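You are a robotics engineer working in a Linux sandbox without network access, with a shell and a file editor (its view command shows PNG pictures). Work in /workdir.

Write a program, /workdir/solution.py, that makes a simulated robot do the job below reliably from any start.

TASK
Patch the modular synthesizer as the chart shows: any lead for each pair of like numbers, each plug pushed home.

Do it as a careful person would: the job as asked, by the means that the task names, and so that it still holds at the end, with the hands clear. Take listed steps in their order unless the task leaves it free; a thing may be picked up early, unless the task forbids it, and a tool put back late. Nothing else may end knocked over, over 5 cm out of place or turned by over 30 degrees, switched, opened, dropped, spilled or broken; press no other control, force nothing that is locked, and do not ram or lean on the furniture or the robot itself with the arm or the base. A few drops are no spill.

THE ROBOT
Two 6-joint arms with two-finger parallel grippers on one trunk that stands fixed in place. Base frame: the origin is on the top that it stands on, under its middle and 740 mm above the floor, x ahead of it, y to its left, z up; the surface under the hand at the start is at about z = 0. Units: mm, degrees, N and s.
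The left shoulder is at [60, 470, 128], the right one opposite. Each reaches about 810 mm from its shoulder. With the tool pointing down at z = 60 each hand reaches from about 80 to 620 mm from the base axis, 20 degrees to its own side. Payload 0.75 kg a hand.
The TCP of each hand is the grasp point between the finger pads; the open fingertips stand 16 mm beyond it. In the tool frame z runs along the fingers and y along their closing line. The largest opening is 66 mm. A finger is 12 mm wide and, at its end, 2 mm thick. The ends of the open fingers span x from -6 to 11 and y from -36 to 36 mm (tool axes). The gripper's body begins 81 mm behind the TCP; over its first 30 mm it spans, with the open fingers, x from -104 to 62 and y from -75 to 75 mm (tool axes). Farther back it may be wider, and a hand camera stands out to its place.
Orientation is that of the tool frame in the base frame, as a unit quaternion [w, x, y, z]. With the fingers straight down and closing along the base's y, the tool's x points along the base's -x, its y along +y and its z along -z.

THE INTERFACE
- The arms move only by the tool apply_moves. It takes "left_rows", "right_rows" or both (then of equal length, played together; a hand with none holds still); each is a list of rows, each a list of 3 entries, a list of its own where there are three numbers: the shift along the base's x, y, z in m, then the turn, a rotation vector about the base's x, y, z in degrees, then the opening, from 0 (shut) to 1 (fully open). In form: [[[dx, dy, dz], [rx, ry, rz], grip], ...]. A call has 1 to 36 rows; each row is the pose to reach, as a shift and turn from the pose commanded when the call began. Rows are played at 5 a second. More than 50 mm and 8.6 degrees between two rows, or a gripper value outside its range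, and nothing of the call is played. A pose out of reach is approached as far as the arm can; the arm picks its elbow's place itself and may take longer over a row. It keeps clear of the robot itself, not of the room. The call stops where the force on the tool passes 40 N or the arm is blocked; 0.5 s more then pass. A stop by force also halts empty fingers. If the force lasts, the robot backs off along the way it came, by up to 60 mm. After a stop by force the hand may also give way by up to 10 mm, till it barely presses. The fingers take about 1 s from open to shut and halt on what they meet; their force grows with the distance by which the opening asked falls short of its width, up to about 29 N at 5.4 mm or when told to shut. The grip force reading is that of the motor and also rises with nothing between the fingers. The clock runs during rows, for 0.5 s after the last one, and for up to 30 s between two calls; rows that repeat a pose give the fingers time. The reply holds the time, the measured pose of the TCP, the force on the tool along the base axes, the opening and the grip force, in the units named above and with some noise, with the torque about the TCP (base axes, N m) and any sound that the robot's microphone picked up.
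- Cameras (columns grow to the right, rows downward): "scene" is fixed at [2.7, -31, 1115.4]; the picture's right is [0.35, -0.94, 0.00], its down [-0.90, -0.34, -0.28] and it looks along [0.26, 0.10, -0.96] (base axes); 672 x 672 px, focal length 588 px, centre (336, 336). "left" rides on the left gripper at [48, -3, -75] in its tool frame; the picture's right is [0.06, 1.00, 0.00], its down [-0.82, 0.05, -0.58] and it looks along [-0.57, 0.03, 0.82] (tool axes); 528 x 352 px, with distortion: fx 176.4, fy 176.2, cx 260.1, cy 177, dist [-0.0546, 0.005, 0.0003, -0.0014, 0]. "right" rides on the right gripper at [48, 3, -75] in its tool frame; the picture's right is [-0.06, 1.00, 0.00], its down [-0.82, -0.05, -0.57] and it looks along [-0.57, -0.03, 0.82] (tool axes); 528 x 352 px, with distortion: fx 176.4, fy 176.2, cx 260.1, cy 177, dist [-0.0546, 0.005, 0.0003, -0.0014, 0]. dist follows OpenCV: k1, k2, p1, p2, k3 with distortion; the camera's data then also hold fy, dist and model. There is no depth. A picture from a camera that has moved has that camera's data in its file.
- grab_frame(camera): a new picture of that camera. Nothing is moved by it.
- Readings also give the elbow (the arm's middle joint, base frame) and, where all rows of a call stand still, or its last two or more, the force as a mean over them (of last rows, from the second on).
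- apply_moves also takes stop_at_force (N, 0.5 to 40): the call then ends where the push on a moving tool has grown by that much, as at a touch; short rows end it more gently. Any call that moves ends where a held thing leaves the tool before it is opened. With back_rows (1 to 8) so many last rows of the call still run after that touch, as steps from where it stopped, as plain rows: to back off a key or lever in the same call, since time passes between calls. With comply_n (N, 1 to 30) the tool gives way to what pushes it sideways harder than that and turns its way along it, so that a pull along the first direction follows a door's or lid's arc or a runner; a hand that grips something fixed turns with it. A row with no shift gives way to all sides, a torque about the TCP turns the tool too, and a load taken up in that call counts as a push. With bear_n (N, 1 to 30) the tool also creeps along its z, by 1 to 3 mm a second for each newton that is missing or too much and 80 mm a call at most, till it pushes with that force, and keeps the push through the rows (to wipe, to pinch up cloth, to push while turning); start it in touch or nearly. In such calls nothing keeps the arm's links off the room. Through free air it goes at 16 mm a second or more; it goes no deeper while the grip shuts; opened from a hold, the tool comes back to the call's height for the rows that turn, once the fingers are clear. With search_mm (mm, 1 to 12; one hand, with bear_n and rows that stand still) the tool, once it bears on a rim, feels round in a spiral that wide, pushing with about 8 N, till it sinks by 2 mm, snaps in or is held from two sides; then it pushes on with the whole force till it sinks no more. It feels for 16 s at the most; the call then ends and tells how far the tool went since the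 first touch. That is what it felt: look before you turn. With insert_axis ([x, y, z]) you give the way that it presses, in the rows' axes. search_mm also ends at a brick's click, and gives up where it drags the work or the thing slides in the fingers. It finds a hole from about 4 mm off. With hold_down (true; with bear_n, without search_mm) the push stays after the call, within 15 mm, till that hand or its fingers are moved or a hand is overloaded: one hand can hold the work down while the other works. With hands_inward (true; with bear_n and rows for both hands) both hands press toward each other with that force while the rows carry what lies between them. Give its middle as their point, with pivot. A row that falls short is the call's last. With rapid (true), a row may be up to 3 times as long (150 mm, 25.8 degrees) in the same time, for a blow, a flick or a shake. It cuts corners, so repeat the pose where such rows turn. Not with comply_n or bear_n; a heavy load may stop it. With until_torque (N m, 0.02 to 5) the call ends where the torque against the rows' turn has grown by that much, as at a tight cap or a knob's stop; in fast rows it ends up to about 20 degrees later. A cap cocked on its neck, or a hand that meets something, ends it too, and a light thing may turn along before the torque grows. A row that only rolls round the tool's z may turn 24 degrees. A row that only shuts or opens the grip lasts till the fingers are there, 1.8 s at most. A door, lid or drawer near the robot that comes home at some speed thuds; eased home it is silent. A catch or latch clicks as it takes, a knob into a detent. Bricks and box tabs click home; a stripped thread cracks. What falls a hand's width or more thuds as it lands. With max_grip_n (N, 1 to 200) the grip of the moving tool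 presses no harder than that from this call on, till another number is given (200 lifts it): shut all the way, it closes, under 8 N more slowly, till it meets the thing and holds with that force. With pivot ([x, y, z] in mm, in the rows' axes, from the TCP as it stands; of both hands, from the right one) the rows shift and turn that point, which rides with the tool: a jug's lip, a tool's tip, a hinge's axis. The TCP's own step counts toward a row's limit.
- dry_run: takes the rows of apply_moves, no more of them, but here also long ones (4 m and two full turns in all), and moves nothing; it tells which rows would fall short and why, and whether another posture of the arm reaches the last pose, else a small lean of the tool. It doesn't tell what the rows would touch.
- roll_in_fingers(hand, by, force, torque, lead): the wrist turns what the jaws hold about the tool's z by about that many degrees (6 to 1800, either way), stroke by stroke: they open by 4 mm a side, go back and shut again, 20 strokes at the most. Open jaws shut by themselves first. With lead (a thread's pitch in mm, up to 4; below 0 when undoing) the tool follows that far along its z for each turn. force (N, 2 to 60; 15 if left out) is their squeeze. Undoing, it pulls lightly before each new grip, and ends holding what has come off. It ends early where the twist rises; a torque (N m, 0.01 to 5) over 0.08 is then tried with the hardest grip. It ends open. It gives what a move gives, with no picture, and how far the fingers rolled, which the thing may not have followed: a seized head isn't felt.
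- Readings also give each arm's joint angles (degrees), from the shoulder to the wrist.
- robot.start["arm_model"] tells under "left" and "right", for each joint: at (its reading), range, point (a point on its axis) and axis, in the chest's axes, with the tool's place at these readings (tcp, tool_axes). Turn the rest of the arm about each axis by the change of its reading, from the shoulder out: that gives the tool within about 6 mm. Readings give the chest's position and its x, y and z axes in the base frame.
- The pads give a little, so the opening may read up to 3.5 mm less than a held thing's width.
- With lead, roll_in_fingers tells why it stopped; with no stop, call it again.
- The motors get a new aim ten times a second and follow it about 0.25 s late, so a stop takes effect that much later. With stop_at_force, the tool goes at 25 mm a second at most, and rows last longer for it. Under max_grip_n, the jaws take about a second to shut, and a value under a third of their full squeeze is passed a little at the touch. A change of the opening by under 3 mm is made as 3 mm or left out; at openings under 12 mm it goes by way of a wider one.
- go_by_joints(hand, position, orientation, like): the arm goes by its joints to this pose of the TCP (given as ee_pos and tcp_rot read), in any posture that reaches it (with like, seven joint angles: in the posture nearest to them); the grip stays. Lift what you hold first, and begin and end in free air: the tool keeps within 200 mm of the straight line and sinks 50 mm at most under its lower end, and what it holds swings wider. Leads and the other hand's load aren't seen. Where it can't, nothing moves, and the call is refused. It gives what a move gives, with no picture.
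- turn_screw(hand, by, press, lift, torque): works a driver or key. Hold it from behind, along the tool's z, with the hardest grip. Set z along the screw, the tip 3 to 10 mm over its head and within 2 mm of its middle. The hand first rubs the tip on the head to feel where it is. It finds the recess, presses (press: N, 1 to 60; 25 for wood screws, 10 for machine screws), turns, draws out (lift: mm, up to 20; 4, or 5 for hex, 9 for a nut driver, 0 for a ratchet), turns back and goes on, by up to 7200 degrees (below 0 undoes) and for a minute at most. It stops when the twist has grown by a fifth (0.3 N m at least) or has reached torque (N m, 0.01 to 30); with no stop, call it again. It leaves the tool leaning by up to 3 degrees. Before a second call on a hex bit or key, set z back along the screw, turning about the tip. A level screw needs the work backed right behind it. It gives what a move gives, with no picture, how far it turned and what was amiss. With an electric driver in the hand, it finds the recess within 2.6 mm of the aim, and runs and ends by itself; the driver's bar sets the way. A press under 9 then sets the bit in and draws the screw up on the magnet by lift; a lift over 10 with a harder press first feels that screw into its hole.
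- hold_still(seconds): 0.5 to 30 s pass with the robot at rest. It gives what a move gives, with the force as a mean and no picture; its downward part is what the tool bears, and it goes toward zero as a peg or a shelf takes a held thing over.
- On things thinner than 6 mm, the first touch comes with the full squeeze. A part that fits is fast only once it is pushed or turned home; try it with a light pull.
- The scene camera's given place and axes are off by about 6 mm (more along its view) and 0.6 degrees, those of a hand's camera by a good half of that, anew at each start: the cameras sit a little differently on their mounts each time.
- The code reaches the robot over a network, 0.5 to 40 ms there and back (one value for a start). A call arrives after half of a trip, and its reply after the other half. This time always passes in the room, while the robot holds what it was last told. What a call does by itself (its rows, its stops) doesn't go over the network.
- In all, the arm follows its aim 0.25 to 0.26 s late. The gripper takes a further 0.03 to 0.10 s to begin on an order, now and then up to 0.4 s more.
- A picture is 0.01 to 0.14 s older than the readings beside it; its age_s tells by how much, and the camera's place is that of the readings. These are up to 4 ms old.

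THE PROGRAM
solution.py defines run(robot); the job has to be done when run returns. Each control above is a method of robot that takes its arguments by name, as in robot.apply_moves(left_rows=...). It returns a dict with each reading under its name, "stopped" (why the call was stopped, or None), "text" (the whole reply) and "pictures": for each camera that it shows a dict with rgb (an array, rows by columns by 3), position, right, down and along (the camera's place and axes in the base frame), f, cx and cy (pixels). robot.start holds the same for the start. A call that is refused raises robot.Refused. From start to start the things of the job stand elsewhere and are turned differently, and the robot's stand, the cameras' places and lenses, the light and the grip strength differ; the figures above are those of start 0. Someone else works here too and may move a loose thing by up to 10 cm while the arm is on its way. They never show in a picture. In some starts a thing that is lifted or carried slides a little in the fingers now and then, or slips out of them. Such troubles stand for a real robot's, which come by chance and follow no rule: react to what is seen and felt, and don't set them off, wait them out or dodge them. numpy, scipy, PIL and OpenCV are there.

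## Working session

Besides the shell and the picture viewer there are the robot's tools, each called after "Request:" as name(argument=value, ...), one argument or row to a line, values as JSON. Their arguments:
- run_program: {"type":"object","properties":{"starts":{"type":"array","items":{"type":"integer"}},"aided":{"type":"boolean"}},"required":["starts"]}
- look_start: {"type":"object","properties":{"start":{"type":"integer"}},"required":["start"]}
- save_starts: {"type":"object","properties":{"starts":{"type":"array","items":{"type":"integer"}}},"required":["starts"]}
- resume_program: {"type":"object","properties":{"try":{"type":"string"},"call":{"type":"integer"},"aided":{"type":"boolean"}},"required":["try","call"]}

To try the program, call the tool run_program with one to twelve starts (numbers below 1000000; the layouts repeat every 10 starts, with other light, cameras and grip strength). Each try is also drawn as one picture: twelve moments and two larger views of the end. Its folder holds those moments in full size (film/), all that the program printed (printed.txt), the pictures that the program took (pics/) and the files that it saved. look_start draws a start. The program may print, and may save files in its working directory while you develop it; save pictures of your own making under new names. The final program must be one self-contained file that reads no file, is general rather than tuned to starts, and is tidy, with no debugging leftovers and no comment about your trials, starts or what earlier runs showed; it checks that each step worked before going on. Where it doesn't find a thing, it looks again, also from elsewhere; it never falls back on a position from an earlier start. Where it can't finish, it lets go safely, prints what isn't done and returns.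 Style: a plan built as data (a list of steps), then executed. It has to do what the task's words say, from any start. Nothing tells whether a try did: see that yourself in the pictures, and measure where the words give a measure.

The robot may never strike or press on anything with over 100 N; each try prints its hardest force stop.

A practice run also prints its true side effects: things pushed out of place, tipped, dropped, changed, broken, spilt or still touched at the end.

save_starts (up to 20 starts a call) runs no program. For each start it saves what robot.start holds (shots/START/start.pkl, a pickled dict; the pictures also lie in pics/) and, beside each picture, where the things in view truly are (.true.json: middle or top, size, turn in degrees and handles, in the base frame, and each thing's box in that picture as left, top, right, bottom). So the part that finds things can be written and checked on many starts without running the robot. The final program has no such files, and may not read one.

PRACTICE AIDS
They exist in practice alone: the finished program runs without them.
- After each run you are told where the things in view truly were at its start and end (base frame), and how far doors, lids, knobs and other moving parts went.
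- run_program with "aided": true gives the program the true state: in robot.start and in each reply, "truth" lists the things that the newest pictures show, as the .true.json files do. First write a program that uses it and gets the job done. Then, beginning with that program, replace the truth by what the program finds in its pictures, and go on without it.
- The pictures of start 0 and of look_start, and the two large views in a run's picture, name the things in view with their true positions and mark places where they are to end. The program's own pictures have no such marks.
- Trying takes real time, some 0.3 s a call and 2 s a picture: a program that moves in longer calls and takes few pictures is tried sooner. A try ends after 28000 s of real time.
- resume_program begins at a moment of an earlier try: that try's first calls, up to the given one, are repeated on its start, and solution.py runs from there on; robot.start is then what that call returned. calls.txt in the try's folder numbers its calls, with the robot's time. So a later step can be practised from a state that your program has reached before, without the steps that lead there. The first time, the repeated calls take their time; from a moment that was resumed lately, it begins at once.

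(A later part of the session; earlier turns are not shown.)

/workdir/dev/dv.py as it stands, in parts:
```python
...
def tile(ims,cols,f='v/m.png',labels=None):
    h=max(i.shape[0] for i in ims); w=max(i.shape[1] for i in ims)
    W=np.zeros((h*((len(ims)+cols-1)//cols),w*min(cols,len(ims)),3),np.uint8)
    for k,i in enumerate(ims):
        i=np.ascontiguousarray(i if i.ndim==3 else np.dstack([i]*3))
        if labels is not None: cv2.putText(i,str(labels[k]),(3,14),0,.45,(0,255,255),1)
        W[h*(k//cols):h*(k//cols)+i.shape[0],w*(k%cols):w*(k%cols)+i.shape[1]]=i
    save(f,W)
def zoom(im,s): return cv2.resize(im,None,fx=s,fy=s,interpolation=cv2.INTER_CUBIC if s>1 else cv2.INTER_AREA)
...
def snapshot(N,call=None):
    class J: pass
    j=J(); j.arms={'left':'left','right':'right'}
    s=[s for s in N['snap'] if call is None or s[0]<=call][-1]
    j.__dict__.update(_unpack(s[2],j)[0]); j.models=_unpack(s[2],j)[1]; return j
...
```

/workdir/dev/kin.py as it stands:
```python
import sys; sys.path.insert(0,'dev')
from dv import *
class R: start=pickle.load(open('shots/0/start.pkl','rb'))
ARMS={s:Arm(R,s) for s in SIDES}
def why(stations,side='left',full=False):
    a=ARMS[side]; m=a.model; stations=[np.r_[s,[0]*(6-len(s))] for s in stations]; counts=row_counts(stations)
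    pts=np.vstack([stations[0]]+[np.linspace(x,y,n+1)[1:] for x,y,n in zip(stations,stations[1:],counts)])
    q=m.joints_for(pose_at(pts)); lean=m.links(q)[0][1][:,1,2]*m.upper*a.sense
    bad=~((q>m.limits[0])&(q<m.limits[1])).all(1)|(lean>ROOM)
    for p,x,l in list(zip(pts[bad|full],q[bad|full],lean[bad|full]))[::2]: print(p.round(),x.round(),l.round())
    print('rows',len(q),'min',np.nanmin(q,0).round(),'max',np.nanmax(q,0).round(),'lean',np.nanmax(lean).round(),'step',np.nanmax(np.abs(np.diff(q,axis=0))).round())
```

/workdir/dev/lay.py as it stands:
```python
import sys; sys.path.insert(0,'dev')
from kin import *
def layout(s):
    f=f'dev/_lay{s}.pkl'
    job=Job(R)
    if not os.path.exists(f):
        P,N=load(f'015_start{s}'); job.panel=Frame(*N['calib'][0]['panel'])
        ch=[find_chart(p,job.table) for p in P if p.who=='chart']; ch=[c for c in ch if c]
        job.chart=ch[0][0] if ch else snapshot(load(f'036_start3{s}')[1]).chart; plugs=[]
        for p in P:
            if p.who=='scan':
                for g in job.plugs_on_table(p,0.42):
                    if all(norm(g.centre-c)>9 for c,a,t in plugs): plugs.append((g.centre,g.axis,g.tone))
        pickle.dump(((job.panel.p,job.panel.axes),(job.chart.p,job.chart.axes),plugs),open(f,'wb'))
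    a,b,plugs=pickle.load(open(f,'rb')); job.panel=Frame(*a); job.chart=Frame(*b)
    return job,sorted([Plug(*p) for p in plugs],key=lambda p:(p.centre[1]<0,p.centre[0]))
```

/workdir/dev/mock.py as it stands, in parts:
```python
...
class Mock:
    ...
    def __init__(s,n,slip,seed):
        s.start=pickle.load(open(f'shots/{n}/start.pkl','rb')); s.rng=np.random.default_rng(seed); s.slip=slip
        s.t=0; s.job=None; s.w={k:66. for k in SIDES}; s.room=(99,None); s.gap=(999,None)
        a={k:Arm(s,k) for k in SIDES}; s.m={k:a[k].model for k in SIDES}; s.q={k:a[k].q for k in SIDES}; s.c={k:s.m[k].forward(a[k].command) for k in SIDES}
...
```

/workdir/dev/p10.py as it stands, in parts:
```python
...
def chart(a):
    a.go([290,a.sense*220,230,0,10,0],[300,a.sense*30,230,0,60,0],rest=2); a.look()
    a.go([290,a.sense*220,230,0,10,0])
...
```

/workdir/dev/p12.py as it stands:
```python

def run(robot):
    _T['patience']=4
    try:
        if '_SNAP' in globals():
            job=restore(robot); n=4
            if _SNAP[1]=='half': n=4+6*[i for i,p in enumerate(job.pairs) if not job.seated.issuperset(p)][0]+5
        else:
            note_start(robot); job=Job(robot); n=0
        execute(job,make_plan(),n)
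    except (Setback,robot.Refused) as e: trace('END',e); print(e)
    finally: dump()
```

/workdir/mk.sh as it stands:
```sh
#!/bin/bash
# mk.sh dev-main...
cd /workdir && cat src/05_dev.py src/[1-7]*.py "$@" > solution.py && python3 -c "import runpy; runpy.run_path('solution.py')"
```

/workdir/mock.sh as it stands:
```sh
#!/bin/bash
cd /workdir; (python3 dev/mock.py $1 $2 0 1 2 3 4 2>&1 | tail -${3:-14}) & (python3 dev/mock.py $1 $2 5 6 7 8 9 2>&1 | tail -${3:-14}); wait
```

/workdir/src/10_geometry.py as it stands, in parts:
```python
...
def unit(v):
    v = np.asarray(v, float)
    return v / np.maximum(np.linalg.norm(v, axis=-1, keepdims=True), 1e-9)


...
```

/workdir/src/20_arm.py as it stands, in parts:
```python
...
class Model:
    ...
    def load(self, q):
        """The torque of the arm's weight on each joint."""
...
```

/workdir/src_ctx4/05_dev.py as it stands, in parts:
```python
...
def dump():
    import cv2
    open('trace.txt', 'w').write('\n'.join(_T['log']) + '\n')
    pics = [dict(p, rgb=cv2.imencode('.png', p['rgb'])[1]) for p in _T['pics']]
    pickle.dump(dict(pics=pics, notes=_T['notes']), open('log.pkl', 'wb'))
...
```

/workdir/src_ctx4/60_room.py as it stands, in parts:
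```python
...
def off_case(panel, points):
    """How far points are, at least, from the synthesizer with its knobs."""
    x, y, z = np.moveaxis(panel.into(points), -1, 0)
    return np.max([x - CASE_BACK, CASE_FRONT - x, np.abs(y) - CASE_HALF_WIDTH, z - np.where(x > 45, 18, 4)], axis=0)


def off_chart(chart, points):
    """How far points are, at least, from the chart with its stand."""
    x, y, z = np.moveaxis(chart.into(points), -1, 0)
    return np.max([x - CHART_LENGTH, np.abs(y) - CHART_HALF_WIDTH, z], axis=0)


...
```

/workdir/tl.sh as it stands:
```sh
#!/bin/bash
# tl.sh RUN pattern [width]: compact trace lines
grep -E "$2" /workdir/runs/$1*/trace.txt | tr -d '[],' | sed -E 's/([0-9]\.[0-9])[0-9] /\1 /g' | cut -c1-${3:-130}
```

```bash
cd /workdir && sed -i "s/s.room=(99,None); s.gap=(999,None)/s.room=(99,''); s.gap=(999,'')/" dev/mock.py && python3 - <<'E'
import sys,json; sys.path.insert(0,'dev')
from lay import *
for s in (1,3,7,8):
    j=snapshot(load(f'036_start3{s}')[1]); T=json.load(open(f'shots/{s}/pics/000_scene.true.json'))['things']; plugs=[]; z=j.panel.p[2]-47
    for t in T:
        if t['name'].endswith('plug'):
            lead=[l for l in T if l['name']==t['name'][:-4]+'patch lead']
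            if not lead: continue
            c=np.r_[t['centre'][:2],z]; a=unit((c-lead[0]['centre'])*[1,1,0]); plugs.append((c,a,np.ones(3)))
            if c[1]>0:
                c,a=c*[1,-1,1],a*[1,-1,1]
                while min(off_case(j.panel,c),off_chart(j.chart,c))<45: c=c-[0,5,0]
                plugs.append((c,a,np.ones(3)))
    pickle.dump(((j.panel.p,j.panel.axes),(j.chart.p,j.chart.axes),plugs),open(f'dev/_lay{s}.pkl','wb')); print(s,len(plugs))
E
./mock.sh 0.0 0
```

```text
1 20
3 20
7 20
8 20
0 0 seated 20 t 736 slips 0 room 35.0 take_lead/fetch/pick/go/travel gap 43.0 plug_first/come_over/travel
1 1 seated 20 t 726 slips 0 room 25.0 take_lead/fetch/pick/feel_down/lower/nudge/play gap 46.0 plug_first/come_over/travel
2 2 seated 20 t 767 slips 0 room 3.0 take_lead/fetch/pick/feel_down/lower/nudge/play gap 50.0 check_panel/travel
    SETBACKcheck_holds1aplugsitsbadlyinthefingers
    SETBACKcheck_holds4aplugsitsbadlyinthefingers
3 3 seated 20 t 727 slips 0 room 24.0 take_lead/fetch/pick/go/travel gap 40.0 plug_first/plug_in/go/travel
4 4 seated 20 t 730 slips 0 room 31.0 take_lead/fetch/pick/feel_down/lower/nudge/play gap 52.0 plug_first/come_over/travel
5 5 seated 20 t 726 slips 0 room 33.0 take_lead/fetch/pick/go/travel gap 52.0 plug_first/come_over/travel
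6 6 seated 20 t 725 slips 0 room 16.0 take_lead/fetch/pick/go/travel gap 49.0 check_panel/travel
7 7 seated 20 t 728 slips 0 room 30.0 take_lead/fetch/pick/feel_down/lower/nudge/play gap 43.0 plug_first/plug_in/go/travel
8 8 seated 20 t 776 slips 0 room 9.0 take_lead/fetch/pick/feel_down/lower/nudge/play gap 50.0 plug_first/come_over/travel
    SETBACKcheck_holds4aplugsitsbadlyinthefingers
    SETBACKcheck_holds5aplugsitsbadlyinthefingers
9 9 seated 20 t 735 slips 0 room 45.0 take_lead/fetch/pick/go/travel gap 46.0 plug_first/come_over/travel
```

```bash
cd /workdir && ./mock.sh 0.015 0 20; ./mk.sh dev/p12.py
```

```text
0 0 seated 20 t 798 slips 4 room 35.0 take_lead/fetch/pick/go/travel gap 47.0 plug_first/come_over/travel
1 1 seated 20 t 787 slips 2 room 25.0 take_lead/fetch/pick/feel_down/lower/nudge/play gap 50.0 plug_first/come_over/travel
2 2 seated 2 t 192 slips 0 room 3.0 take_lead/fetch/pick/feel_down/lower/nudge/play gap 50.0 check_panel/travel
    SETBACKcheck_holds1aplugsitsbadlyinthefingers
    norouteleft[[201.18,27.31,235.23,-60.0,52.0,0.0],[140.57,-7.69,175.24,-60.0,52.0,0.0],[148.81,-18.1,159.24,-60.0,61.69,-8.0]]
3 3 seated 20 t 762 slips 4 room 24.0 take_lead/fetch/pick/go/travel gap 40.0 plug_first/plug_in/go/travel
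4 4 seated 20 t 779 slips 4 room 31.0 take_lead/fetch/pick/feel_down/lower/nudge/play gap 52.0 plug_first/come_over/travel
5 5 seated 19 t 869 slips 9 room 3.0 recover/grip/play gap 52.0 plug_first/come_over/travel
    norouteright[[218.97,-195.56,53.81,14.08,46.38,-0.93],[218.97,-195.56,177.17,14.08,46.38,-0.93]]
    norouteright[[218.97,-195.56,53.81,14.08,46.38,-0.93],[218.97,-195.56,177.17,14.08,46.38,-0.93]]
6 6 seated 20 t 865 slips 3 room -39.0 recover/grip/play gap 49.0 check_panel/travel
7 7 seated 20 t 816 slips 3 room 30.0 take_lead/fetch/pick/feel_down/lower/nudge/play gap 40.0 take_lead/pull_out/go/travel
8 8 seated 20 t 857 slips 3 room 9.0 take_lead/fetch/pick/feel_down/lower/nudge/play gap 44.0 plug_first/plug_in/go/travel
    SETBACKcheck_holds4aplugsitsbadlyinthefingers
    SETBACKcheck_holds5aplugsitsbadlyinthefingers
9 9 seated 0 t 207 slips 2 room 66.0 take_lead/fetch/pick/go/travel gap 68.0 take_other_end/travel
    SETBACKcheck_holds0aplugsitsbadlyinthefingers
    SETBACKcheck_holds0aplugsitsbadlyinthefingers
```

Request:
run_program(
  starts=[30,31,32,33,34,35,36,37,38,39],
  aided=true,
)

```text
start 30: the program ran to its end; ended at 1322 s after 1084 calls; force stops 0; side effects: none; picture: runs/037_start30/film.png
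truly, at the start (base frame, mm): red patch lead middle [206.0, 391.0, -1.0]; red plug middle [173.0, 282.0, 0.0], turned 168.0 degrees; red plug middle [206.0, 285.0, 0.0], turned 167.0 degrees; orange patch lead middle [245.0, 397.0, -3.0]; orange plug middle [247.0, 290.0, 0.0], turned 39.0 degrees; orange plug middle [277.0, 289.0, 0.0], turned -178.0 degrees; yellow patch lead middle [315.0, 416.0, -3.0]; yellow plug middle [311.0, 306.0, 0.0], turned 21.0 degrees; yellow plug middle [343.0, 310.0, 0.0], turned 36.0 degrees; green patch lead middle [374.0, 411.0, -3.0]; green plug middle [371.0, 301.0, 0.0], turned 160.0 degrees; green plug middle [404.0, 305.0, 0.0], turned 172.0 degrees; blue patch lead middle [512.0, 447.0, -3.0]; blue plug middle [474.0, 344.0, 0.0], turned 74.0 degrees; blue plug middle [507.0, 337.0, 0.0], turned 14.0 degrees; purple patch lead middle [209.0, -331.0, -3.0]
truly, at the end (base frame, mm): red patch lead middle [300.0, 81.0, 93.0]; red plug middle [235.0, 66.0, 56.0], turned -164.0 degrees; red plug middle [247.0, 36.0, 56.0], turned -112.0 degrees; orange patch lead middle [270.0, 154.0, 91.0]; orange plug middle [197.0, 155.0, 56.0], turned -159.0 degrees; orange plug middle [222.0, 96.0, 56.0], turned -116.0 degrees; yellow patch lead middle [263.0, 109.0, 98.0]; yellow plug middle [210.0, 125.0, 56.0], turned -167.0 degrees; yellow plug middle [185.0, 80.0, 56.0], turned -110.0 degrees; green patch lead middle [314.0, -19.0, 102.0]; green plug middle [222.0, -9.0, 56.0], turned -161.0 degrees; green plug middle [309.0, -111.0, 56.0], turned -87.0 degrees; blue patch lead middle [273.0, 38.0, 101.0]; blue plug middle [198.0, 50.0, 56.0], turned -164.0 degrees; blue plug middle [235.0, -38.0, 56.0], turned -74.0 degrees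; purple patch lead middle [330.0, 10.0, 89.0]

start 31: the program ran to its end; ended at 1090 s after 946 calls; force stops 0; side effects: none; picture: runs/037_start31/film.png
truly, at the start (base frame, mm): red patch lead middle [284.0, 354.0, -3.0]; red plug middle [252.0, 249.0, -1.0], turned 145.0 degrees; red plug middle [285.0, 244.0, -1.0], turned 15.0 degrees; orange patch lead middle [352.0, 374.0, -3.0]; orange plug middle [327.0, 266.0, -1.0], turned 11.0 degrees; orange plug middle [360.0, 264.0, -1.0], turned 25.0 degrees; yellow patch lead middle [398.0, 331.0, -3.0]; yellow plug middle [390.0, 221.0, -1.0], turned 19.0 degrees; yellow plug middle [423.0, 223.0, -1.0], turned 34.0 degrees; green patch lead middle [485.0, 343.0, -3.0]; green plug middle [462.0, 235.0, -1.0], turned 155.0 degrees; green plug middle [495.0, 233.0, -1.0], turned 158.0 degrees; blue patch lead middle [601.0, 336.0, -3.0]; blue plug middle [573.0, 230.0, -1.0], turned 80.0 degrees; blue plug middle [605.0, 226.0, -1.0], turned 19.0 degrees; purple patch lead middle [261.0, -398.0, -2.0]
truly, at the end (base frame, mm): red patch lead middle [336.0, 13.0, 91.0]; red plug middle [275.0, 40.0, 55.0], turned 163.0 degrees; red plug middle [267.0, 9.0, 55.0], turned -142.0 degrees; orange patch lead middle [317.0, -56.0, 93.0]; orange plug middle [258.0, -21.0, 55.0], turned 160.0 degrees; orange plug middle [249.0, -52.0, 55.0], turned -146.0 degrees; yellow patch lead middle [300.0, -112.0, 85.0]; yellow plug middle [240.0, -83.0, 55.0], turned 161.0 degrees; yellow plug middle [232.0, -114.0, 55.0], turned -130.0 degrees; green patch lead middle [264.0, -95.0, 92.0]; green plug middle [202.0, -72.0, 55.0], turned 167.0 degrees; green plug middle [193.0, -103.0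, 55.0], turned -131.0 degrees; blue patch lead middle [306.0, 70.0, 109.0]; blue plug middle [262.0, 144.0, 60.0], turned 162.0 degrees; blue plug middle [228.0, 20.0, 55.0], turned -143.0 degrees; purple patch lead middle [357.0, 86.0, 100.0]

start 32: the program ran to its end; ended at 285 s after 219 calls; force stops 0; side effects: wj orange lead is still touched; picture: runs/037_start32/film.png
truly, at the start (base frame, mm): red patch lead middle [214.0, 218.0, -2.0]; red plug middle [186.0, 123.0, 1.0], turned 67.0 degrees; red plug middle [215.0, 107.0, 1.0], turned 116.0 degrees; orange patch lead middle [249.0, 351.0, -2.0]; orange plug middle [233.0, 242.0, 1.0], turned 6.0 degrees; orange plug middle [266.0, 242.0, 1.0], turned 38.0 degrees; yellow patch lead middle [328.0, 351.0, -2.0]; yellow plug middle [324.0, 241.0, 1.0], turned 21.0 degrees; yellow plug middle [357.0, 245.0, 1.0], turned 36.0 degrees; green patch lead middle [397.0, 396.0, -2.0]; green plug middle [400.0, 286.0, 1.0], turned 169.0 degrees; green plug middle [433.0, 292.0, 1.0], turned 172.0 degrees; blue patch lead middle [514.0, 391.0, -2.0]; blue plug middle [518.0, 282.0, 1.0], turned 96.0 degrees; blue plug middle [550.0, 288.0, 1.0], turned 36.0 degrees; purple patch lead middle [266.0, -293.0, -2.0]
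truly, at the end (base frame, mm): red patch lead middle [214.0, 218.0, -2.0]; red plug middle [186.0, 123.0, 1.0], turned 96.0 degrees; red plug middle [215.0, 107.0, 1.0], turned 50.0 degrees; orange patch lead middle [153.0, 51.0, 341.0]; orange plug middle [156.0, 51.0, 148.0], turned -42.0 degrees; orange plug middle [142.0, 96.0, 449.0], turned 117.0 degrees; yellow patch lead middle [328.0, 351.0, -2.0]; yellow plug middle [324.0, 241.0, 1.0], turned 21.0 degrees; yellow plug middle [357.0, 245.0, 1.0], turned 36.0 degrees; green patch lead middle [397.0, 396.0, -2.0]; green plug middle [400.0, 286.0, 1.0], turned 169.0 degrees; green plug middle [433.0, 292.0, 1.0], turned 172.0 degrees; blue patch lead middle [514.0, 391.0, -2.0]; blue plug middle [518.0, 282.0, 1.0], turned 96.0 degrees; blue plug middle [550.0, 288.0, 1.0], turned 36.0 degrees; purple patch lead middle [266.0, -293.0, -2.0]
the lead does not hang still

start 33: the program ran to its end; ended at 1058 s after 901 calls; force stops 0; side effects: none; picture: runs/037_start33/film.png
truly, at the start (base frame, mm): red patch lead middle [153.0, 302.0, -6.0]; red plug middle [82.0, 218.0, -3.0], turned 121.0 degrees; red plug middle [110.0, 201.0, -3.0], turned -9.0 degrees; orange patch lead middle [278.0, 376.0, -6.0]; orange plug middle [273.0, 266.0, -3.0], turned 21.0 degrees; orange plug middle [306.0, 269.0, -3.0], turned 35.0 degrees; yellow patch lead middle [373.0, 409.0, -6.0]; yellow plug middle [348.0, 301.0, -3.0], turned 11.0 degrees; yellow plug middle [381.0, 299.0, -3.0], turned 25.0 degrees; green patch lead middle [435.0, 364.0, -6.0]; green plug middle [422.0, 255.0, -3.0], turned 161.0 degrees; green plug middle [455.0, 256.0, -3.0], turned 163.0 degrees; blue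 patch lead middle [523.0, 398.0, -6.0]; blue plug middle [489.0, 293.0, -3.0], turned 77.0 degrees; blue plug middle [522.0, 288.0, -3.0], turned 17.0 degrees; purple patch lead middle [105.0, -288.0, -6.0]
truly, at the end (base frame, mm): red patch lead middle [339.0, 46.0, 87.0]; red plug middle [281.0, 80.0, 53.0], turned 165.0 degrees; red plug middle [270.0, 50.0, 53.0], turned -160.0 degrees; orange patch lead middle [319.0, -8.0, 86.0]; orange plug middle [259.0, 20.0, 53.0], turned 164.0 degrees; orange plug middle [249.0, -11.0, 53.0], turned -129.0 degrees; yellow patch lead middle [331.0, 96.0, 94.0]; yellow plug middle [301.0, 140.0, 53.0], turned 147.0 degrees; yellow plug middle [253.0, 123.0, 53.0], turned -122.0 degrees; green patch lead middle [290.0, 31.0, 99.0]; green plug middle [243.0, 93.0, 53.0], turned 162.0 degrees; green plug middle [211.0, 2.0, 53.0], turned -140.0 degrees; blue patch lead middle [315.0, 109.0, 99.0]; blue plug middle [274.0, 184.0, 54.0], turned 169.0 degrees; blue plug middle [232.0, 63.0, 53.0], turned -122.0 degrees; purple patch lead middle [295.0, -53.0, 80.0]

start 34: the program ran to its end; ended at 588 s after 498 calls; force stops 0; side effects: wj orange lead is still touched; picture: runs/037_start34/film.png
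truly, at the start (base frame, mm): red patch lead middle [177.0, 304.0, 0.0]; red plug middle [134.0, 209.0, 0.0], turned 164.0 degrees; orange patch lead middle [245.0, 349.0, -2.0]; orange plug middle [257.0, 249.0, 0.0], turned -5.0 degrees; orange plug middle [294.0, 243.0, 0.0], turned 32.0 degrees; yellow patch lead middle [366.0, 347.0, -2.0]; yellow plug middle [353.0, 239.0, 0.0], turned 176.0 degrees; yellow plug middle [384.0, 239.0, 0.0], turned 10.0 degrees; green patch lead middle [397.0, 392.0, -2.0]; green plug middle [410.0, 288.0, 0.0], turned -33.0 degrees; green plug middle [446.0, 288.0, 0.0], turned -169.0 degrees; blue patch lead middle [560.0, 351.0, -3.0]; blue plug middle [536.0, 244.0, 0.0], turned 82.0 degrees; blue plug middle [569.0, 242.0, 0.0], turned 21.0 degrees; purple patch lead middle [194.0, -331.0, -3.0]; purple plug middle [172.0, -223.0, 0.0], turned 12.0 degrees
truly, at the end (base frame, mm): red patch lead middle [332.0, 19.0, 75.0]; red plug middle [284.0, 51.0, 56.0], turned -8.0 degrees; red plug middle [279.0, 19.0, 56.0], turned -22.0 degrees; orange patch lead middle [123.0, 128.0, 273.0]; orange plug middle [140.0, 84.0, 448.0], turned -129.0 degrees; orange plug middle [109.0, 136.0, 80.0], turned -106.0 degrees; yellow patch lead middle [362.0, 112.0, 91.0]; yellow plug middle [302.0, 145.0, 57.0], turned 167.0 degrees; yellow plug middle [290.0, 82.0, 56.0], turned -114.0 degrees; green patch lead middle [383.0, 383.0, -3.0]; green plug middle [362.0, 266.0, 0.0], turned 4.0 degrees; green plug middle [446.0, 289.0, 0.0], turned 81.0 degrees; blue patch lead middle [560.0, 351.0, -3.0]; blue plug middle [536.0, 244.0, 0.0], turned 82.0 degrees; blue plug middle [569.0, 242.0, 0.0], turned 21.0 degrees; purple patch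 lead middle [334.0, -42.0, 89.0]
no plug is seen hanging

start 35: the program ran to its end; ended at 595 s after 554 calls; force stops 0; side effects: wj pink lead is still touched; picture: runs/037_start35/film.png
truly, at the start (base frame, mm): red patch lead middle [275.0, 324.0, -1.0]; red plug middle [205.0, 239.0, 0.0], turned -32.0 degrees; red plug middle [234.0, 222.0, 0.0], turned -32.0 degrees; orange patch lead middle [295.0, 316.0, 2.0]; orange plug middle [301.0, 205.0, 0.0], turned 3.0 degrees; orange plug middle [337.0, 223.0, 0.0], turned 30.0 degrees; yellow patch lead middle [438.0, 326.0, -1.0]; yellow plug middle [369.0, 236.0, 0.0], turned 149.0 degrees; yellow plug middle [402.0, 225.0, 0.0], turned 148.0 degrees; green patch lead middle [473.0, 342.0, 3.0]; green plug middle [441.0, 237.0, 0.0], turned 178.0 degrees; green plug middle [476.0, 233.0, 0.0], turned 176.0 degrees; blue patch lead middle [506.0, 346.0, 0.0]; blue plug middle [506.0, 239.0, 0.0], turned 14.0 degrees; blue plug middle [547.0, 240.0, 0.0], turned 13.0 degrees; purple patch lead middle [189.0, -370.0, -2.0]
truly, at the end (base frame, mm): red patch lead middle [319.0, 40.0, 87.0]; red plug middle [255.0, 30.0, 56.0], turned -162.0 degrees; red plug middle [262.0, -1.0, 56.0], turned -101.0 degrees; orange patch lead middle [243.0, 266.0, -1.0]; yellow patch lead middle [438.0, 326.0, -1.0]; yellow plug middle [369.0, 236.0, 0.0], turned 149.0 degrees; yellow plug middle [402.0, 225.0, 0.0], turned 148.0 degrees; green patch lead middle [473.0, 342.0, 3.0]; green plug middle [441.0, 237.0, 0.0], turned 178.0 degrees; green plug middle [476.0, 233.0, 0.0], turned 176.0 degrees; blue patch lead middle [506.0, 346.0, 0.0]; blue plug middle [506.0, 239.0, 0.0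], turned 14.0 degrees; blue plug middle [547.0, 240.0, 0.0], turned 13.0 degrees; purple patch lead middle [316.0, -16.0, 71.0]; purple plug middle [274.0, -64.0, 56.0], turned 150.0 degrees; purple plug middle [268.0, -33.0, 56.0], turned -72.0 degrees
no plug is seen hanging

start 36: the program ran to its end; ended at 654 s after 569 calls; force stops 0; side effects: wj yellow lead is still touched; picture: runs/037_start36/film.png
truly, at the start (base frame, mm): red patch lead middle [136.0, 235.0, -7.0]; red plug middle [103.0, 130.0, -4.0], turned 144.0 degrees; red plug middle [136.0, 125.0, -4.0], turned 14.0 degrees; orange patch lead middle [284.0, 380.0, -7.0]; orange plug middle [247.0, 276.0, -4.0], turned 4.0 degrees; orange plug middle [279.0, 270.0, -4.0], turned 18.0 degrees; yellow patch lead middle [340.0, 403.0, -7.0]; yellow plug middle [322.0, 294.0, -4.0], turned 14.0 degrees; yellow plug middle [355.0, 294.0, -4.0], turned 29.0 degrees; green patch lead middle [399.0, 391.0, -7.0]; green plug middle [389.0, 281.0, -4.0], turned 161.0 degrees; green plug middle [422.0, 283.0, -4.0], turned 165.0 degrees; blue patch lead middle [466.0, 437.0, -7.0]; blue plug middle [470.0, 327.0, -4.0], turned 97.0 degrees; blue plug middle [503.0, 333.0, -4.0], turned 36.0 degrees; purple patch lead middle [187.0, -247.0, -7.0]
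truly, at the end (base frame, mm): red patch lead middle [379.0, 45.0, 64.0]; red plug middle [320.0, 98.0, 46.0], turned 112.0 degrees; red plug middle [306.0, 60.0, 53.0], turned -136.0 degrees; orange patch lead middle [284.0, 380.0, -7.0]; orange plug middle [247.0, 276.0, -4.0], turned 16.0 degrees; orange plug middle [279.0, 270.0, -4.0], turned 13.0 degrees; yellow patch lead middle [163.0, 53.0, 329.0]; yellow plug middle [175.0, 67.0, 138.0], turned -38.0 degrees; yellow plug middle [144.0, 90.0, 438.0], turned 117.0 degrees; green patch lead middle [399.0, 391.0, -7.0]; green plug middle [389.0, 281.0, -4.0], turned 152.0 degrees; green plug middle [422.0, 283.0, -4.0], turned 165.0 degrees; blue patch lead middle [466.0, 437.0, -7.0]; blue plug middle [470.0, 327.0, -4.0], turned 97.0 degrees; blue plug middle [503.0, 333.0, -4.0], turned 36.0 degrees; purple patch lead middle [371.0, 5.0, 90.0]
the lead does not hang still

start 37: the program ran to its end; ended at 875 s after 739 calls; force stops 0; side effects: wj teal lead is still touched; picture: runs/037_start37/film.png
truly, at the start (base frame, mm): red patch lead middle [218.0, 350.0, -5.0]; red plug middle [154.0, 256.0, -4.0], turned 150.0 degrees; red plug middle [187.0, 248.0, -4.0], turned 150.0 degrees; orange patch lead middle [261.0, 328.0, -5.0]; orange plug middle [260.0, 216.0, -4.0], turned -178.0 degrees; orange plug middle [290.0, 225.0, -4.0], turned -172.0 degrees; yellow patch lead middle [363.0, 361.0, -5.0]; yellow plug middle [357.0, 249.0, -4.0], turned -176.0 degrees; yellow plug middle [386.0, 255.0, -4.0], turned -176.0 degrees; green patch lead middle [409.0, 360.0, -4.0]; green plug middle [424.0, 254.0, -4.0], turned -167.0 degrees; green plug middle [454.0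, 258.0, -4.0], turned -162.0 degrees; blue patch lead middle [568.0, 382.0, -6.0]; blue plug middle [500.0, 295.0, -4.0], turned 57.0 degrees; blue plug middle [529.0, 279.0, -4.0], turned -4.0 degrees; purple patch lead middle [218.0, -327.0, -6.0]
truly, at the end (base frame, mm): red patch lead middle [389.0, 30.0, 81.0]; red plug middle [326.0, 22.0, 52.0], turned -173.0 degrees; red plug middle [332.0, -9.0, 52.0], turned -99.0 degrees; orange patch lead middle [192.0, 239.0, -5.0]; orange plug middle [276.0, 171.0, -4.0], turned 108.0 degrees; yellow patch lead middle [415.0, -98.0, 86.0]; yellow plug middle [350.0, -103.0, 52.0], turned -177.0 degrees; yellow plug middle [356.0, -135.0, 52.0], turned -83.0 degrees; green patch lead middle [325.0, 212.0, -5.0]; green plug middle [429.0, 209.0, -3.0], turned 5.0 degrees; green plug middle [434.0, 227.0, -4.0], turned 176.0 degrees; blue patch lead middle [362.0, 63.0, 91.0]; blue plug middle [314.0, 85.0, 52.0], turned -173.0 degrees; blue plug middle [281.0, 46.0, 52.0], turned -100.0 degrees; purple patch lead middle [407.0, -44.0, 88.0]; purple plug middle [344.0, -72.0, 52.0], turned 21.0 degrees
the lead does not hang still

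start 38: the program ran to its end; ended at 380 s after 320 calls; force stops 0; side effects: wj purple lead is still touched; picture: runs/037_start38/film.png
truly, at the start (base frame, mm): red patch lead middle [213.0, 331.0, -7.0]; red plug middle [138.0, 251.0, -4.0], turned 118.0 degrees; red plug middle [165.0, 232.0, -4.0], turned -12.0 degrees; orange patch lead middle [362.0, 405.0, -7.0]; orange plug middle [317.0, 304.0, -4.0], turned -1.0 degrees; orange plug middle [349.0, 296.0, -4.0], turned 14.0 degrees; yellow patch lead middle [416.0, 390.0, -7.0]; yellow plug middle [389.0, 284.0, -4.0], turned 9.0 degrees; yellow plug middle [422.0, 281.0, -4.0], turned 24.0 degrees; green patch lead middle [496.0, 271.0, -7.0]; green plug middle [414.0, 198.0, -4.0], turned 119.0 degrees; green plug middle [439.0, 177.0, -4.0], turned 122.0 degrees; blue patch lead middle [603.0, 383.0, -7.0]; blue plug middle [585.0, 274.0, -4.0], turned 85.0 degrees; blue plug middle [618.0, 274.0, -4.0], turned 25.0 degrees; purple patch lead middle [100.0, -256.0, -7.0]
truly, at the end (base frame, mm): red patch lead middle [334.0, 69.0, 88.0]; red plug middle [271.0, 89.0, 54.0], turned 166.0 degrees; red plug middle [266.0, 58.0, 51.0], turned -139.0 degrees; orange patch lead middle [325.0, 9.0, 96.0]; orange plug middle [261.0, 26.0, 51.0], turned 170.0 degrees; orange plug middle [257.0, -6.0, 51.0], turned -112.0 degrees; yellow patch lead middle [417.0, 390.0, -7.0]; yellow plug middle [389.0, 284.0, -4.0], turned 21.0 degrees; yellow plug middle [422.0, 281.0, -4.0], turned 86.0 degrees; green patch lead middle [496.0, 271.0, -7.0]; green plug middle [415.0, 197.0, -4.0], turned -10.0 degrees; green plug middle [439.0, 177.0, -4.0], turned 124.0 degrees;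 blue patch lead middle [603.0, 383.0, -7.0]; blue plug middle [585.0, 274.0, -4.0], turned 85.0 degrees; blue plug middle [618.0, 274.0, -4.0], turned 25.0 degrees; purple patch lead middle [114.0, -126.0, 273.0]
no plug is seen hanging

start 39: the program ran to its end; ended at 813 s after 675 calls; force stops 0; side effects: wj teal lead is still touched; wj teal lead does not stay where it was left; picture: runs/037_start39/film.png
truly, at the start (base frame, mm): red patch lead middle [183.0, 334.0, 2.0]; red plug middle [125.0, 241.0, 4.0], turned 130.0 degrees; red plug middle [155.0, 228.0, 4.0], turned 0.0 degrees; orange patch lead middle [252.0, 367.0, 2.0]; orange plug middle [208.0, 266.0, 4.0], turned 0.0 degrees; orange plug middle [240.0, 258.0, 4.0], turned 16.0 degrees; yellow patch lead middle [406.0, 332.0, 2.0]; yellow plug middle [370.0, 228.0, 4.0], turned 5.0 degrees; yellow plug middle [402.0, 222.0, 4.0], turned 20.0 degrees; green patch lead middle [464.0, 347.0, 2.0]; green plug middle [438.0, 240.0, 4.0], turned 153.0 degrees; green plug middle [471.0, 238.0, 4.0], turned 156.0 degrees; blue patch lead middle [543.0, 391.0, 2.0]; blue plug middle [519.0, 284.0, 4.0], turned 82.0 degrees; blue plug middle [552.0, 281.0, 4.0], turned 22.0 degrees; purple patch lead middle [85.0, -233.0, 2.0]
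truly, at the end (base frame, mm): red patch lead middle [395.0, 23.0, 99.0]; red plug middle [331.0, 47.0, 61.0], turned 169.0 degrees; red plug middle [326.0, 15.0, 60.0], turned -153.0 degrees; orange patch lead middle [384.0, -44.0, 107.0]; orange plug middle [321.0, -16.0, 60.0], turned 177.0 degrees; orange plug middle [316.0, -48.0, 60.0], turned -152.0 degrees; yellow patch lead middle [406.0, 106.0, 92.0]; yellow plug middle [345.0, 142.0, 60.0], turned 158.0 degrees; yellow plug middle [335.0, 79.0, 60.0], turned -119.0 degrees; green patch lead middle [464.0, 347.0, 2.0]; green plug middle [438.0, 240.0, 4.0], turned 160.0 degrees; blue patch lead middle [543.0, 391.0, 2.0]; purple patch lead middle [376.0, -101.0, 104.0]; purple plug middle [307.0, -111.0, 60.0], turned -15.0 degrees; purple plug middle [312.0, -79.0, 60.0], turned -21.0 degrees; pink patch lead middle [372.0, 61.0, 115.0]
the lead does not hang still
```

```bash
cd /workdir; for s in 0 1 2 3 4 5 6 7 8 9; do echo "== 3$s: done $(grep -c 'SNAP.*done' runs/037_start3$s/trace.txt) pecks $(grep -c '^peck' runs/037_start3$s/trace.txt) seated $(grep -c '^seated' runs/037_start3$s/trace.txt) nosnap $(grep -c '^seated.*False' runs/037_start3$s/trace.txt)"; grep -E '^SETBACK|^no route' runs/037_start3$s/trace.txt | cut -c9-80 | uniq -c; grep -o '!!.*' runs/037_start3$s/trace.txt | grep -v 'heard: snap$' | sed -E 's/[0-9]+/N/g' | cut -c1-110 | sort | uniq -c; done
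```

```text
== 30: done 10 pecks 23 seated 20 nosnap 0
      2 take_lead 9 no free lead is to be seen
== 31: done 10 pecks 26 seated 20 nosnap 1
== 32: done 0 pecks 0 seated 0 nosnap 0
      5 take_other_end 0 the lead does not hang still
== 33: done 10 pecks 22 seated 20 nosnap 0
      1 check_holds 2 a plug sits badly in the fingers
      1 !! right hand out of reach, approached as far as the arm can: row N (row N: the arm would meet the robot's bod
== 34: done 4 pecks 13 seated 8 nosnap 0
      1 take_lead 1 an arm was held up
      4 take_other_end 4 no plug is seen hanging
      3 !! right hand out of reach, approached as far as the arm can: row N (row N: the arm would meet the robot's bod
== 35: done 2 pecks 28 seated 4 nosnap 0
      1 check_holds 1 a plug sits badly in the fingers
      1 plug_first 1 a plug does not find its jack
      3 take_other_end 2 no plug is seen hanging
== 36: done 2 pecks 19 seated 4 nosnap 1
      5 take_other_end 2 the lead does not hang still
== 37: done 6 pecks 13 seated 12 nosnap 1
      1 take_other_end 6 the fingers have missed the hanging plug
      4 take_other_end 6 the lead does not hang still
== 38: done 2 pecks 6 seated 4 nosnap 1
      5 take_other_end 2 no plug is seen hanging
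== 39: done 5 pecks 14 seated 10 nosnap 0
      5 take_other_end 5 the lead does not hang still
```

```bash
cd /workdir && for s in 2 6 7 9; do echo == $s; ./tl.sh 037_start3$s '^(hangs|shut|SETBACK)' 110 | awk '/^SETBACK/{n++} n<2' | tail -9; done; cat > dev/t43.py <<'E'
import sys; sys.path.insert(0,'dev')
from dv import *
ims=[];lab=[]
for s,ks in ((2,(-2,-1)),(6,(-2,-1)),(7,(-2,-1)),(9,(-2,-1)),(4,(-4,)),(5,(-3,)),(8,(-5,-1))):
    P,N=load(f'037_start3{s}')
    for k in ks: p=P[N['hang'][k][0][0]]; ims.append(zoom(p.rgb[:290,40:480][::-1,::-1],.82)); lab.append(f'{s} {p.n}')
tile(ims,4,labels=lab)
E
python3 dev/t43.py
```

```text
== 2
shut 8.80
hangs 8.5 2.7 -0.4 2.6 0.5 37.4 30.2 0.3 
hangs 9.1 5.7 -3.0 3.8 1.2 42.1 33.1 0.1 
hangs 9.2 10.5 -7.0 1.8 0.4 38.7 28.0 0.0 
SETBACK take_other_end 0 the lead does not hang still
hangs 9.6 11.4 -6.2 1.8 1.3 41.1 35.6 0.2 
hangs 8.2 10.3 -8.2 2.0 0.8 40.8 32.3 0.6 
hangs 35.5 3.6 -8.5 19.0 -6.8 4.7 28.4 4.4 
== 6
shut 9.60
shut 8.90
hangs 11.8 47.3 -29.8 -22.3 -11.9 29.2 35.5 0.2 
hangs 9.4 49.1 -31.1 -26.8 -12.1 24.6 30.3 0.7 
hangs 5.3 4.3 -2.0 4.3 2.2 40.7 28.8 0.4 
SETBACK take_other_end 2 the lead does not hang still
hangs 5.2 8.7 -6.7 3.8 0.8 36.2 29.3 0.3 
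hangs 12.4 41.8 -26.0 6.6 2.4 0.0 12.7 4.0 
hangs 2.0 -19.4 11.4 -26.7 -14.0 15.9 32.0 0.6 
== 7
shut 8.80
hangs 12.8 -10.1 -1.1 1.8 -1.0 40.6 29.9 0.9 
hangs -18.0 -7.0 1.5 -1.7 -6.6 0.0 14.3 1.8 
hangs -23.7 -38.1 -18.7 3.8 -8.9 0.0 0.0 1.4 
shut 0.00
SETBACK take_other_end 6 the fingers have missed the hanging plug
hangs 15.3 -76.8 -42.5 9.9 -5.3 20.0 35.5 0.1 
hangs 8.4 -7.9 -2.2 4.1 -1.3 40.1 31.2 0.5 
hangs 6.0 -4.9 -0.8 2.4 -1.1 27.2 23.4 0.0 
== 9
shut 9.20
shut 9.00
hangs 10.9 -10.3 5.0 -0.5 -1.7 19.4 3.7 0.0 
hangs 20.4 -27.4 0.2 4.2 -1.3 49.4 28.7 5.3 
hangs 23.4 4.3 14.8 1.0 1.1 17.1 13.6 2.1 
SETBACK take_other_end 5 the lead does not hang still
hangs 12.6 -15.5 -0.3 1.9 -1.5 26.5 19.6 0.3 
hangs 31.5 -118.3 -85.2 14.5 -6.0 4.6 0.0 2.3 
hangs 42.6 -154.1 -89.8 18.7 -7.3 0.0 14.6 0.6 
```

View /workdir/v/m.png

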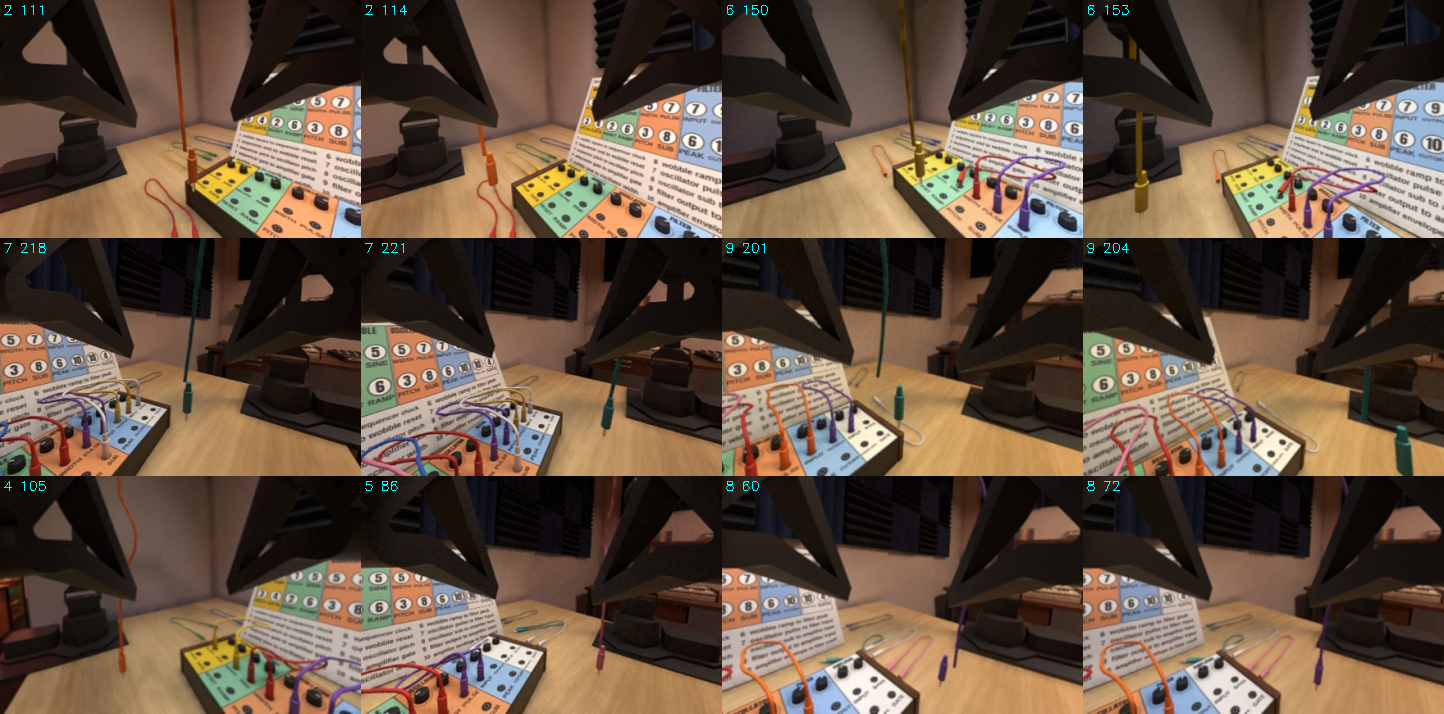

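```bash
cd /workdir && for s in 3 4 5 8; do echo == $s; ./tl.sh 037_start3$s '^(pick|SETBACK)' 110 | grep -v -- '-38.0 0.0$' | uniq | head -12; done; grep -B2 -A1 'out of reach' runs/037_start34/trace.txt | tr -d '[],' | cut -c1-230 | head -8; ./tl.sh 037_start32 '^  #|^shut' 100 | grep -A8 '^shut' | head -9; for s in 0 1 2 3 4 5 6 7 8 9; do ./tl.sh 037_start3$s '^hangs|^SETBACK take_o' 40 | awk '/^SETB/{exit} {printf "%s,%s:%d/%d ",$2,$3,$7,$8}'; echo; done
```

```text
== 3
pick 0.8 146.1 -189.4 -4.6 0.0 57.7 0.0 0.0
SETBACK check_holds 2 a plug sits badly in the fingers
pick 0.7 285.9 -267.3 -4.6 0.0 -91.0 -38.0 -0.0
pick 0.7 442.7 -310.2 -4.6 0.0 -93.4 -38.0 -0.0
== 4
SETBACK take_lead 1 an arm was held up
pick 0.6 354.7 241.5 -0.5 0.0 88.6 -38.0 -0.0
pick 0.8 316.5 214.9 -0.5 0.0 18.9 0.0 -20.0
SETBACK take_other_end 4 no plug is seen hanging
== 5
pick 0.8 139.0 -272.3 -0.4 0.0 -68.4 -33.0 0.0
SETBACK check_holds 1 a plug sits badly in the fingers
SETBACK plug_first 1 a plug does not find its jack
pick 0.7 298.6 -214.6 -0.4 0.0 15.3 0.0 20.0
SETBACK take_other_end 2 no plug is seen hanging
== 8
pick 0.7 106.1 -146.6 -5.1 0.0 77.1 0.0 0.0
SETBACK take_other_end 2 no plug is seen hanging
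  #193 pic 49 right pick
pick 0.84 175.61 -223.43 -0.55 0.00 -87.42 -38.0 0.0
  #195 play right t=231.3 at 178.6 -255.8 30.7 -87.6 -37.3 0.2 F 3.6 1.6 -2.2 w 19.5 6.17 5.4 -2.0 10.03 -3.66 -5.61 !! right hand out of reach approached as far as the arm can: row 1 (row 1: the arm would meet the robot's body; s
over 22.19 1.58 21.6
--
  #202 play right t=238.7 at 176.9 -234.0 10.2 -88.5 -37.8 -0.8 F 2.0 0.5 1.9 w 8.8 0.09 -0.04 0.2 -0.0 0.11 -0.1
shut 8.80
  #203 play right t=239.4 at 175.9 -249.3 29.8 -87.5 -38.0 0.3 F 3.2 3.6 -3.3 w 8.8 29.54 -1.34 -40.77 -73.86 45.14 -3.95 !! right hand out of reach approached as far as the arm can: row 1 (row 1: the arm would meet the robot's bo
shut 8.80
  #66 play left t=94.2 at 155.9 219.9 154.5 -9.7 -0.5 0.7 F -0.3 -0.3 -2.0 w 8.8 -0.2 -0.7 -0.4 0.0 
  #67 play left t=99.2 at 137.4 98.4 458.7 -60.2 34.5 0.2 F -0.1 3.5 -6.8 w 8.8 0.4 0.2 -0.3 -0.4 -0
  #67 play right t=99.2 at 107.9 -48.3 218.1 59.9 51.4 -0.5 F 0.1 1.6 3.1 w 66.0 0.1 0.1 0.8 -0.7 -0
  #68 play right t=101.9 at 216.1 32.7 191.9 59.9 52.2 -0.1 F 1.2 5.5 0.1 w 66.0 -0.6 -0.4 0.5 0.9 -
  #69 play right t=105.7 at 143.8 6.3 230.9 60.2 52.3 0.5 F -0.3 4.5 0.2 w 66.0 0.9 -0.0 -0.0 -0.5 1
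  #70 pic 27 right watch
  #71 pic 28 right watch
  #72 pic 29 right watch
-8.8,-10.7:0/0 -7.4,5.3:0/0 -1.7,7.1:0/0 -9.8,-4.7:2/0 -9.0,-6.3:1/0 -2.9,-3.0:0/0 0.5,6.9:0/0 1.1,-0.7:0/0 -6.5,6.1:0/0 -6.5,6.5:0/0 
-1.1,-1.5:0/0 -5.4,-1.7:0/0 -0.8,-3.2:0/0 -13.3,5.1:2/0 -6.1,3.2:0/0 -7.8,5.8:0/0 0.4,-1.6:0/0 -6.0,2.5:0/0 -3.9,-3.3:0/0 -5.2,2.1:0/0 
8.5,2.7:37/30 9.1,5.7:42/33 9.2,10.5:38/28 
-8.3,-5.7:1/0 -1.0,-2.4:0/0 -13.5,12.9:4/0 -14.2,11.9:0/0 -2.9,2.2:0/0 -5.2,4.3:0/0 -5.9,-6.8:0/0 -5.8,5.6:2/0 0.0,2.3:0/0 -3.5,-2.5:0/0 -0.1,-0.2:0/0 -3.7,4.7:0/0 
4.0,-10.3:27/14 4.8,-4.9:0/0 -5.5,1.1:42/29 -7.3,2.0:0/0 -4.9,3.5:0/0 1.6,-2.6:0/0 
-0.0,-0.0:0/0 12.5,18.0:4/1 11.6,17.0:0/0 -1.9,5.2:0/0 
-7.0,-4.9:0/0 -4.8,4.6:1/0 11.8,47.3:29/3 9.4,49.1:24/30 5.3,4.3:40/28 
2.1,-1.2:41/28 -0.9,1.5:0/0 -6.6,6.0:0/0 6.3,2.0:0/0 -4.2,5.0:0/0 -1.3,-1.8:0/0 -4.2,6.6:0/0 12.8,-10.1:40/29 -18.0,-7.0:0/14 -23.7,-38.1:0/0 
-5.9,-2.8:0/0 3.2,-3.8:0/0 
-9.6,-4.0:0/0 -8.9,-4.7:0/0 -12.7,3.3:3/0 -13.9,4.0:1/0 -3.1,-4.7:0/0 4.0,5.3:0/0 10.9,-10.3:19/3 20.4,-27.4:49/28 23.4,4.3:17/13 
```

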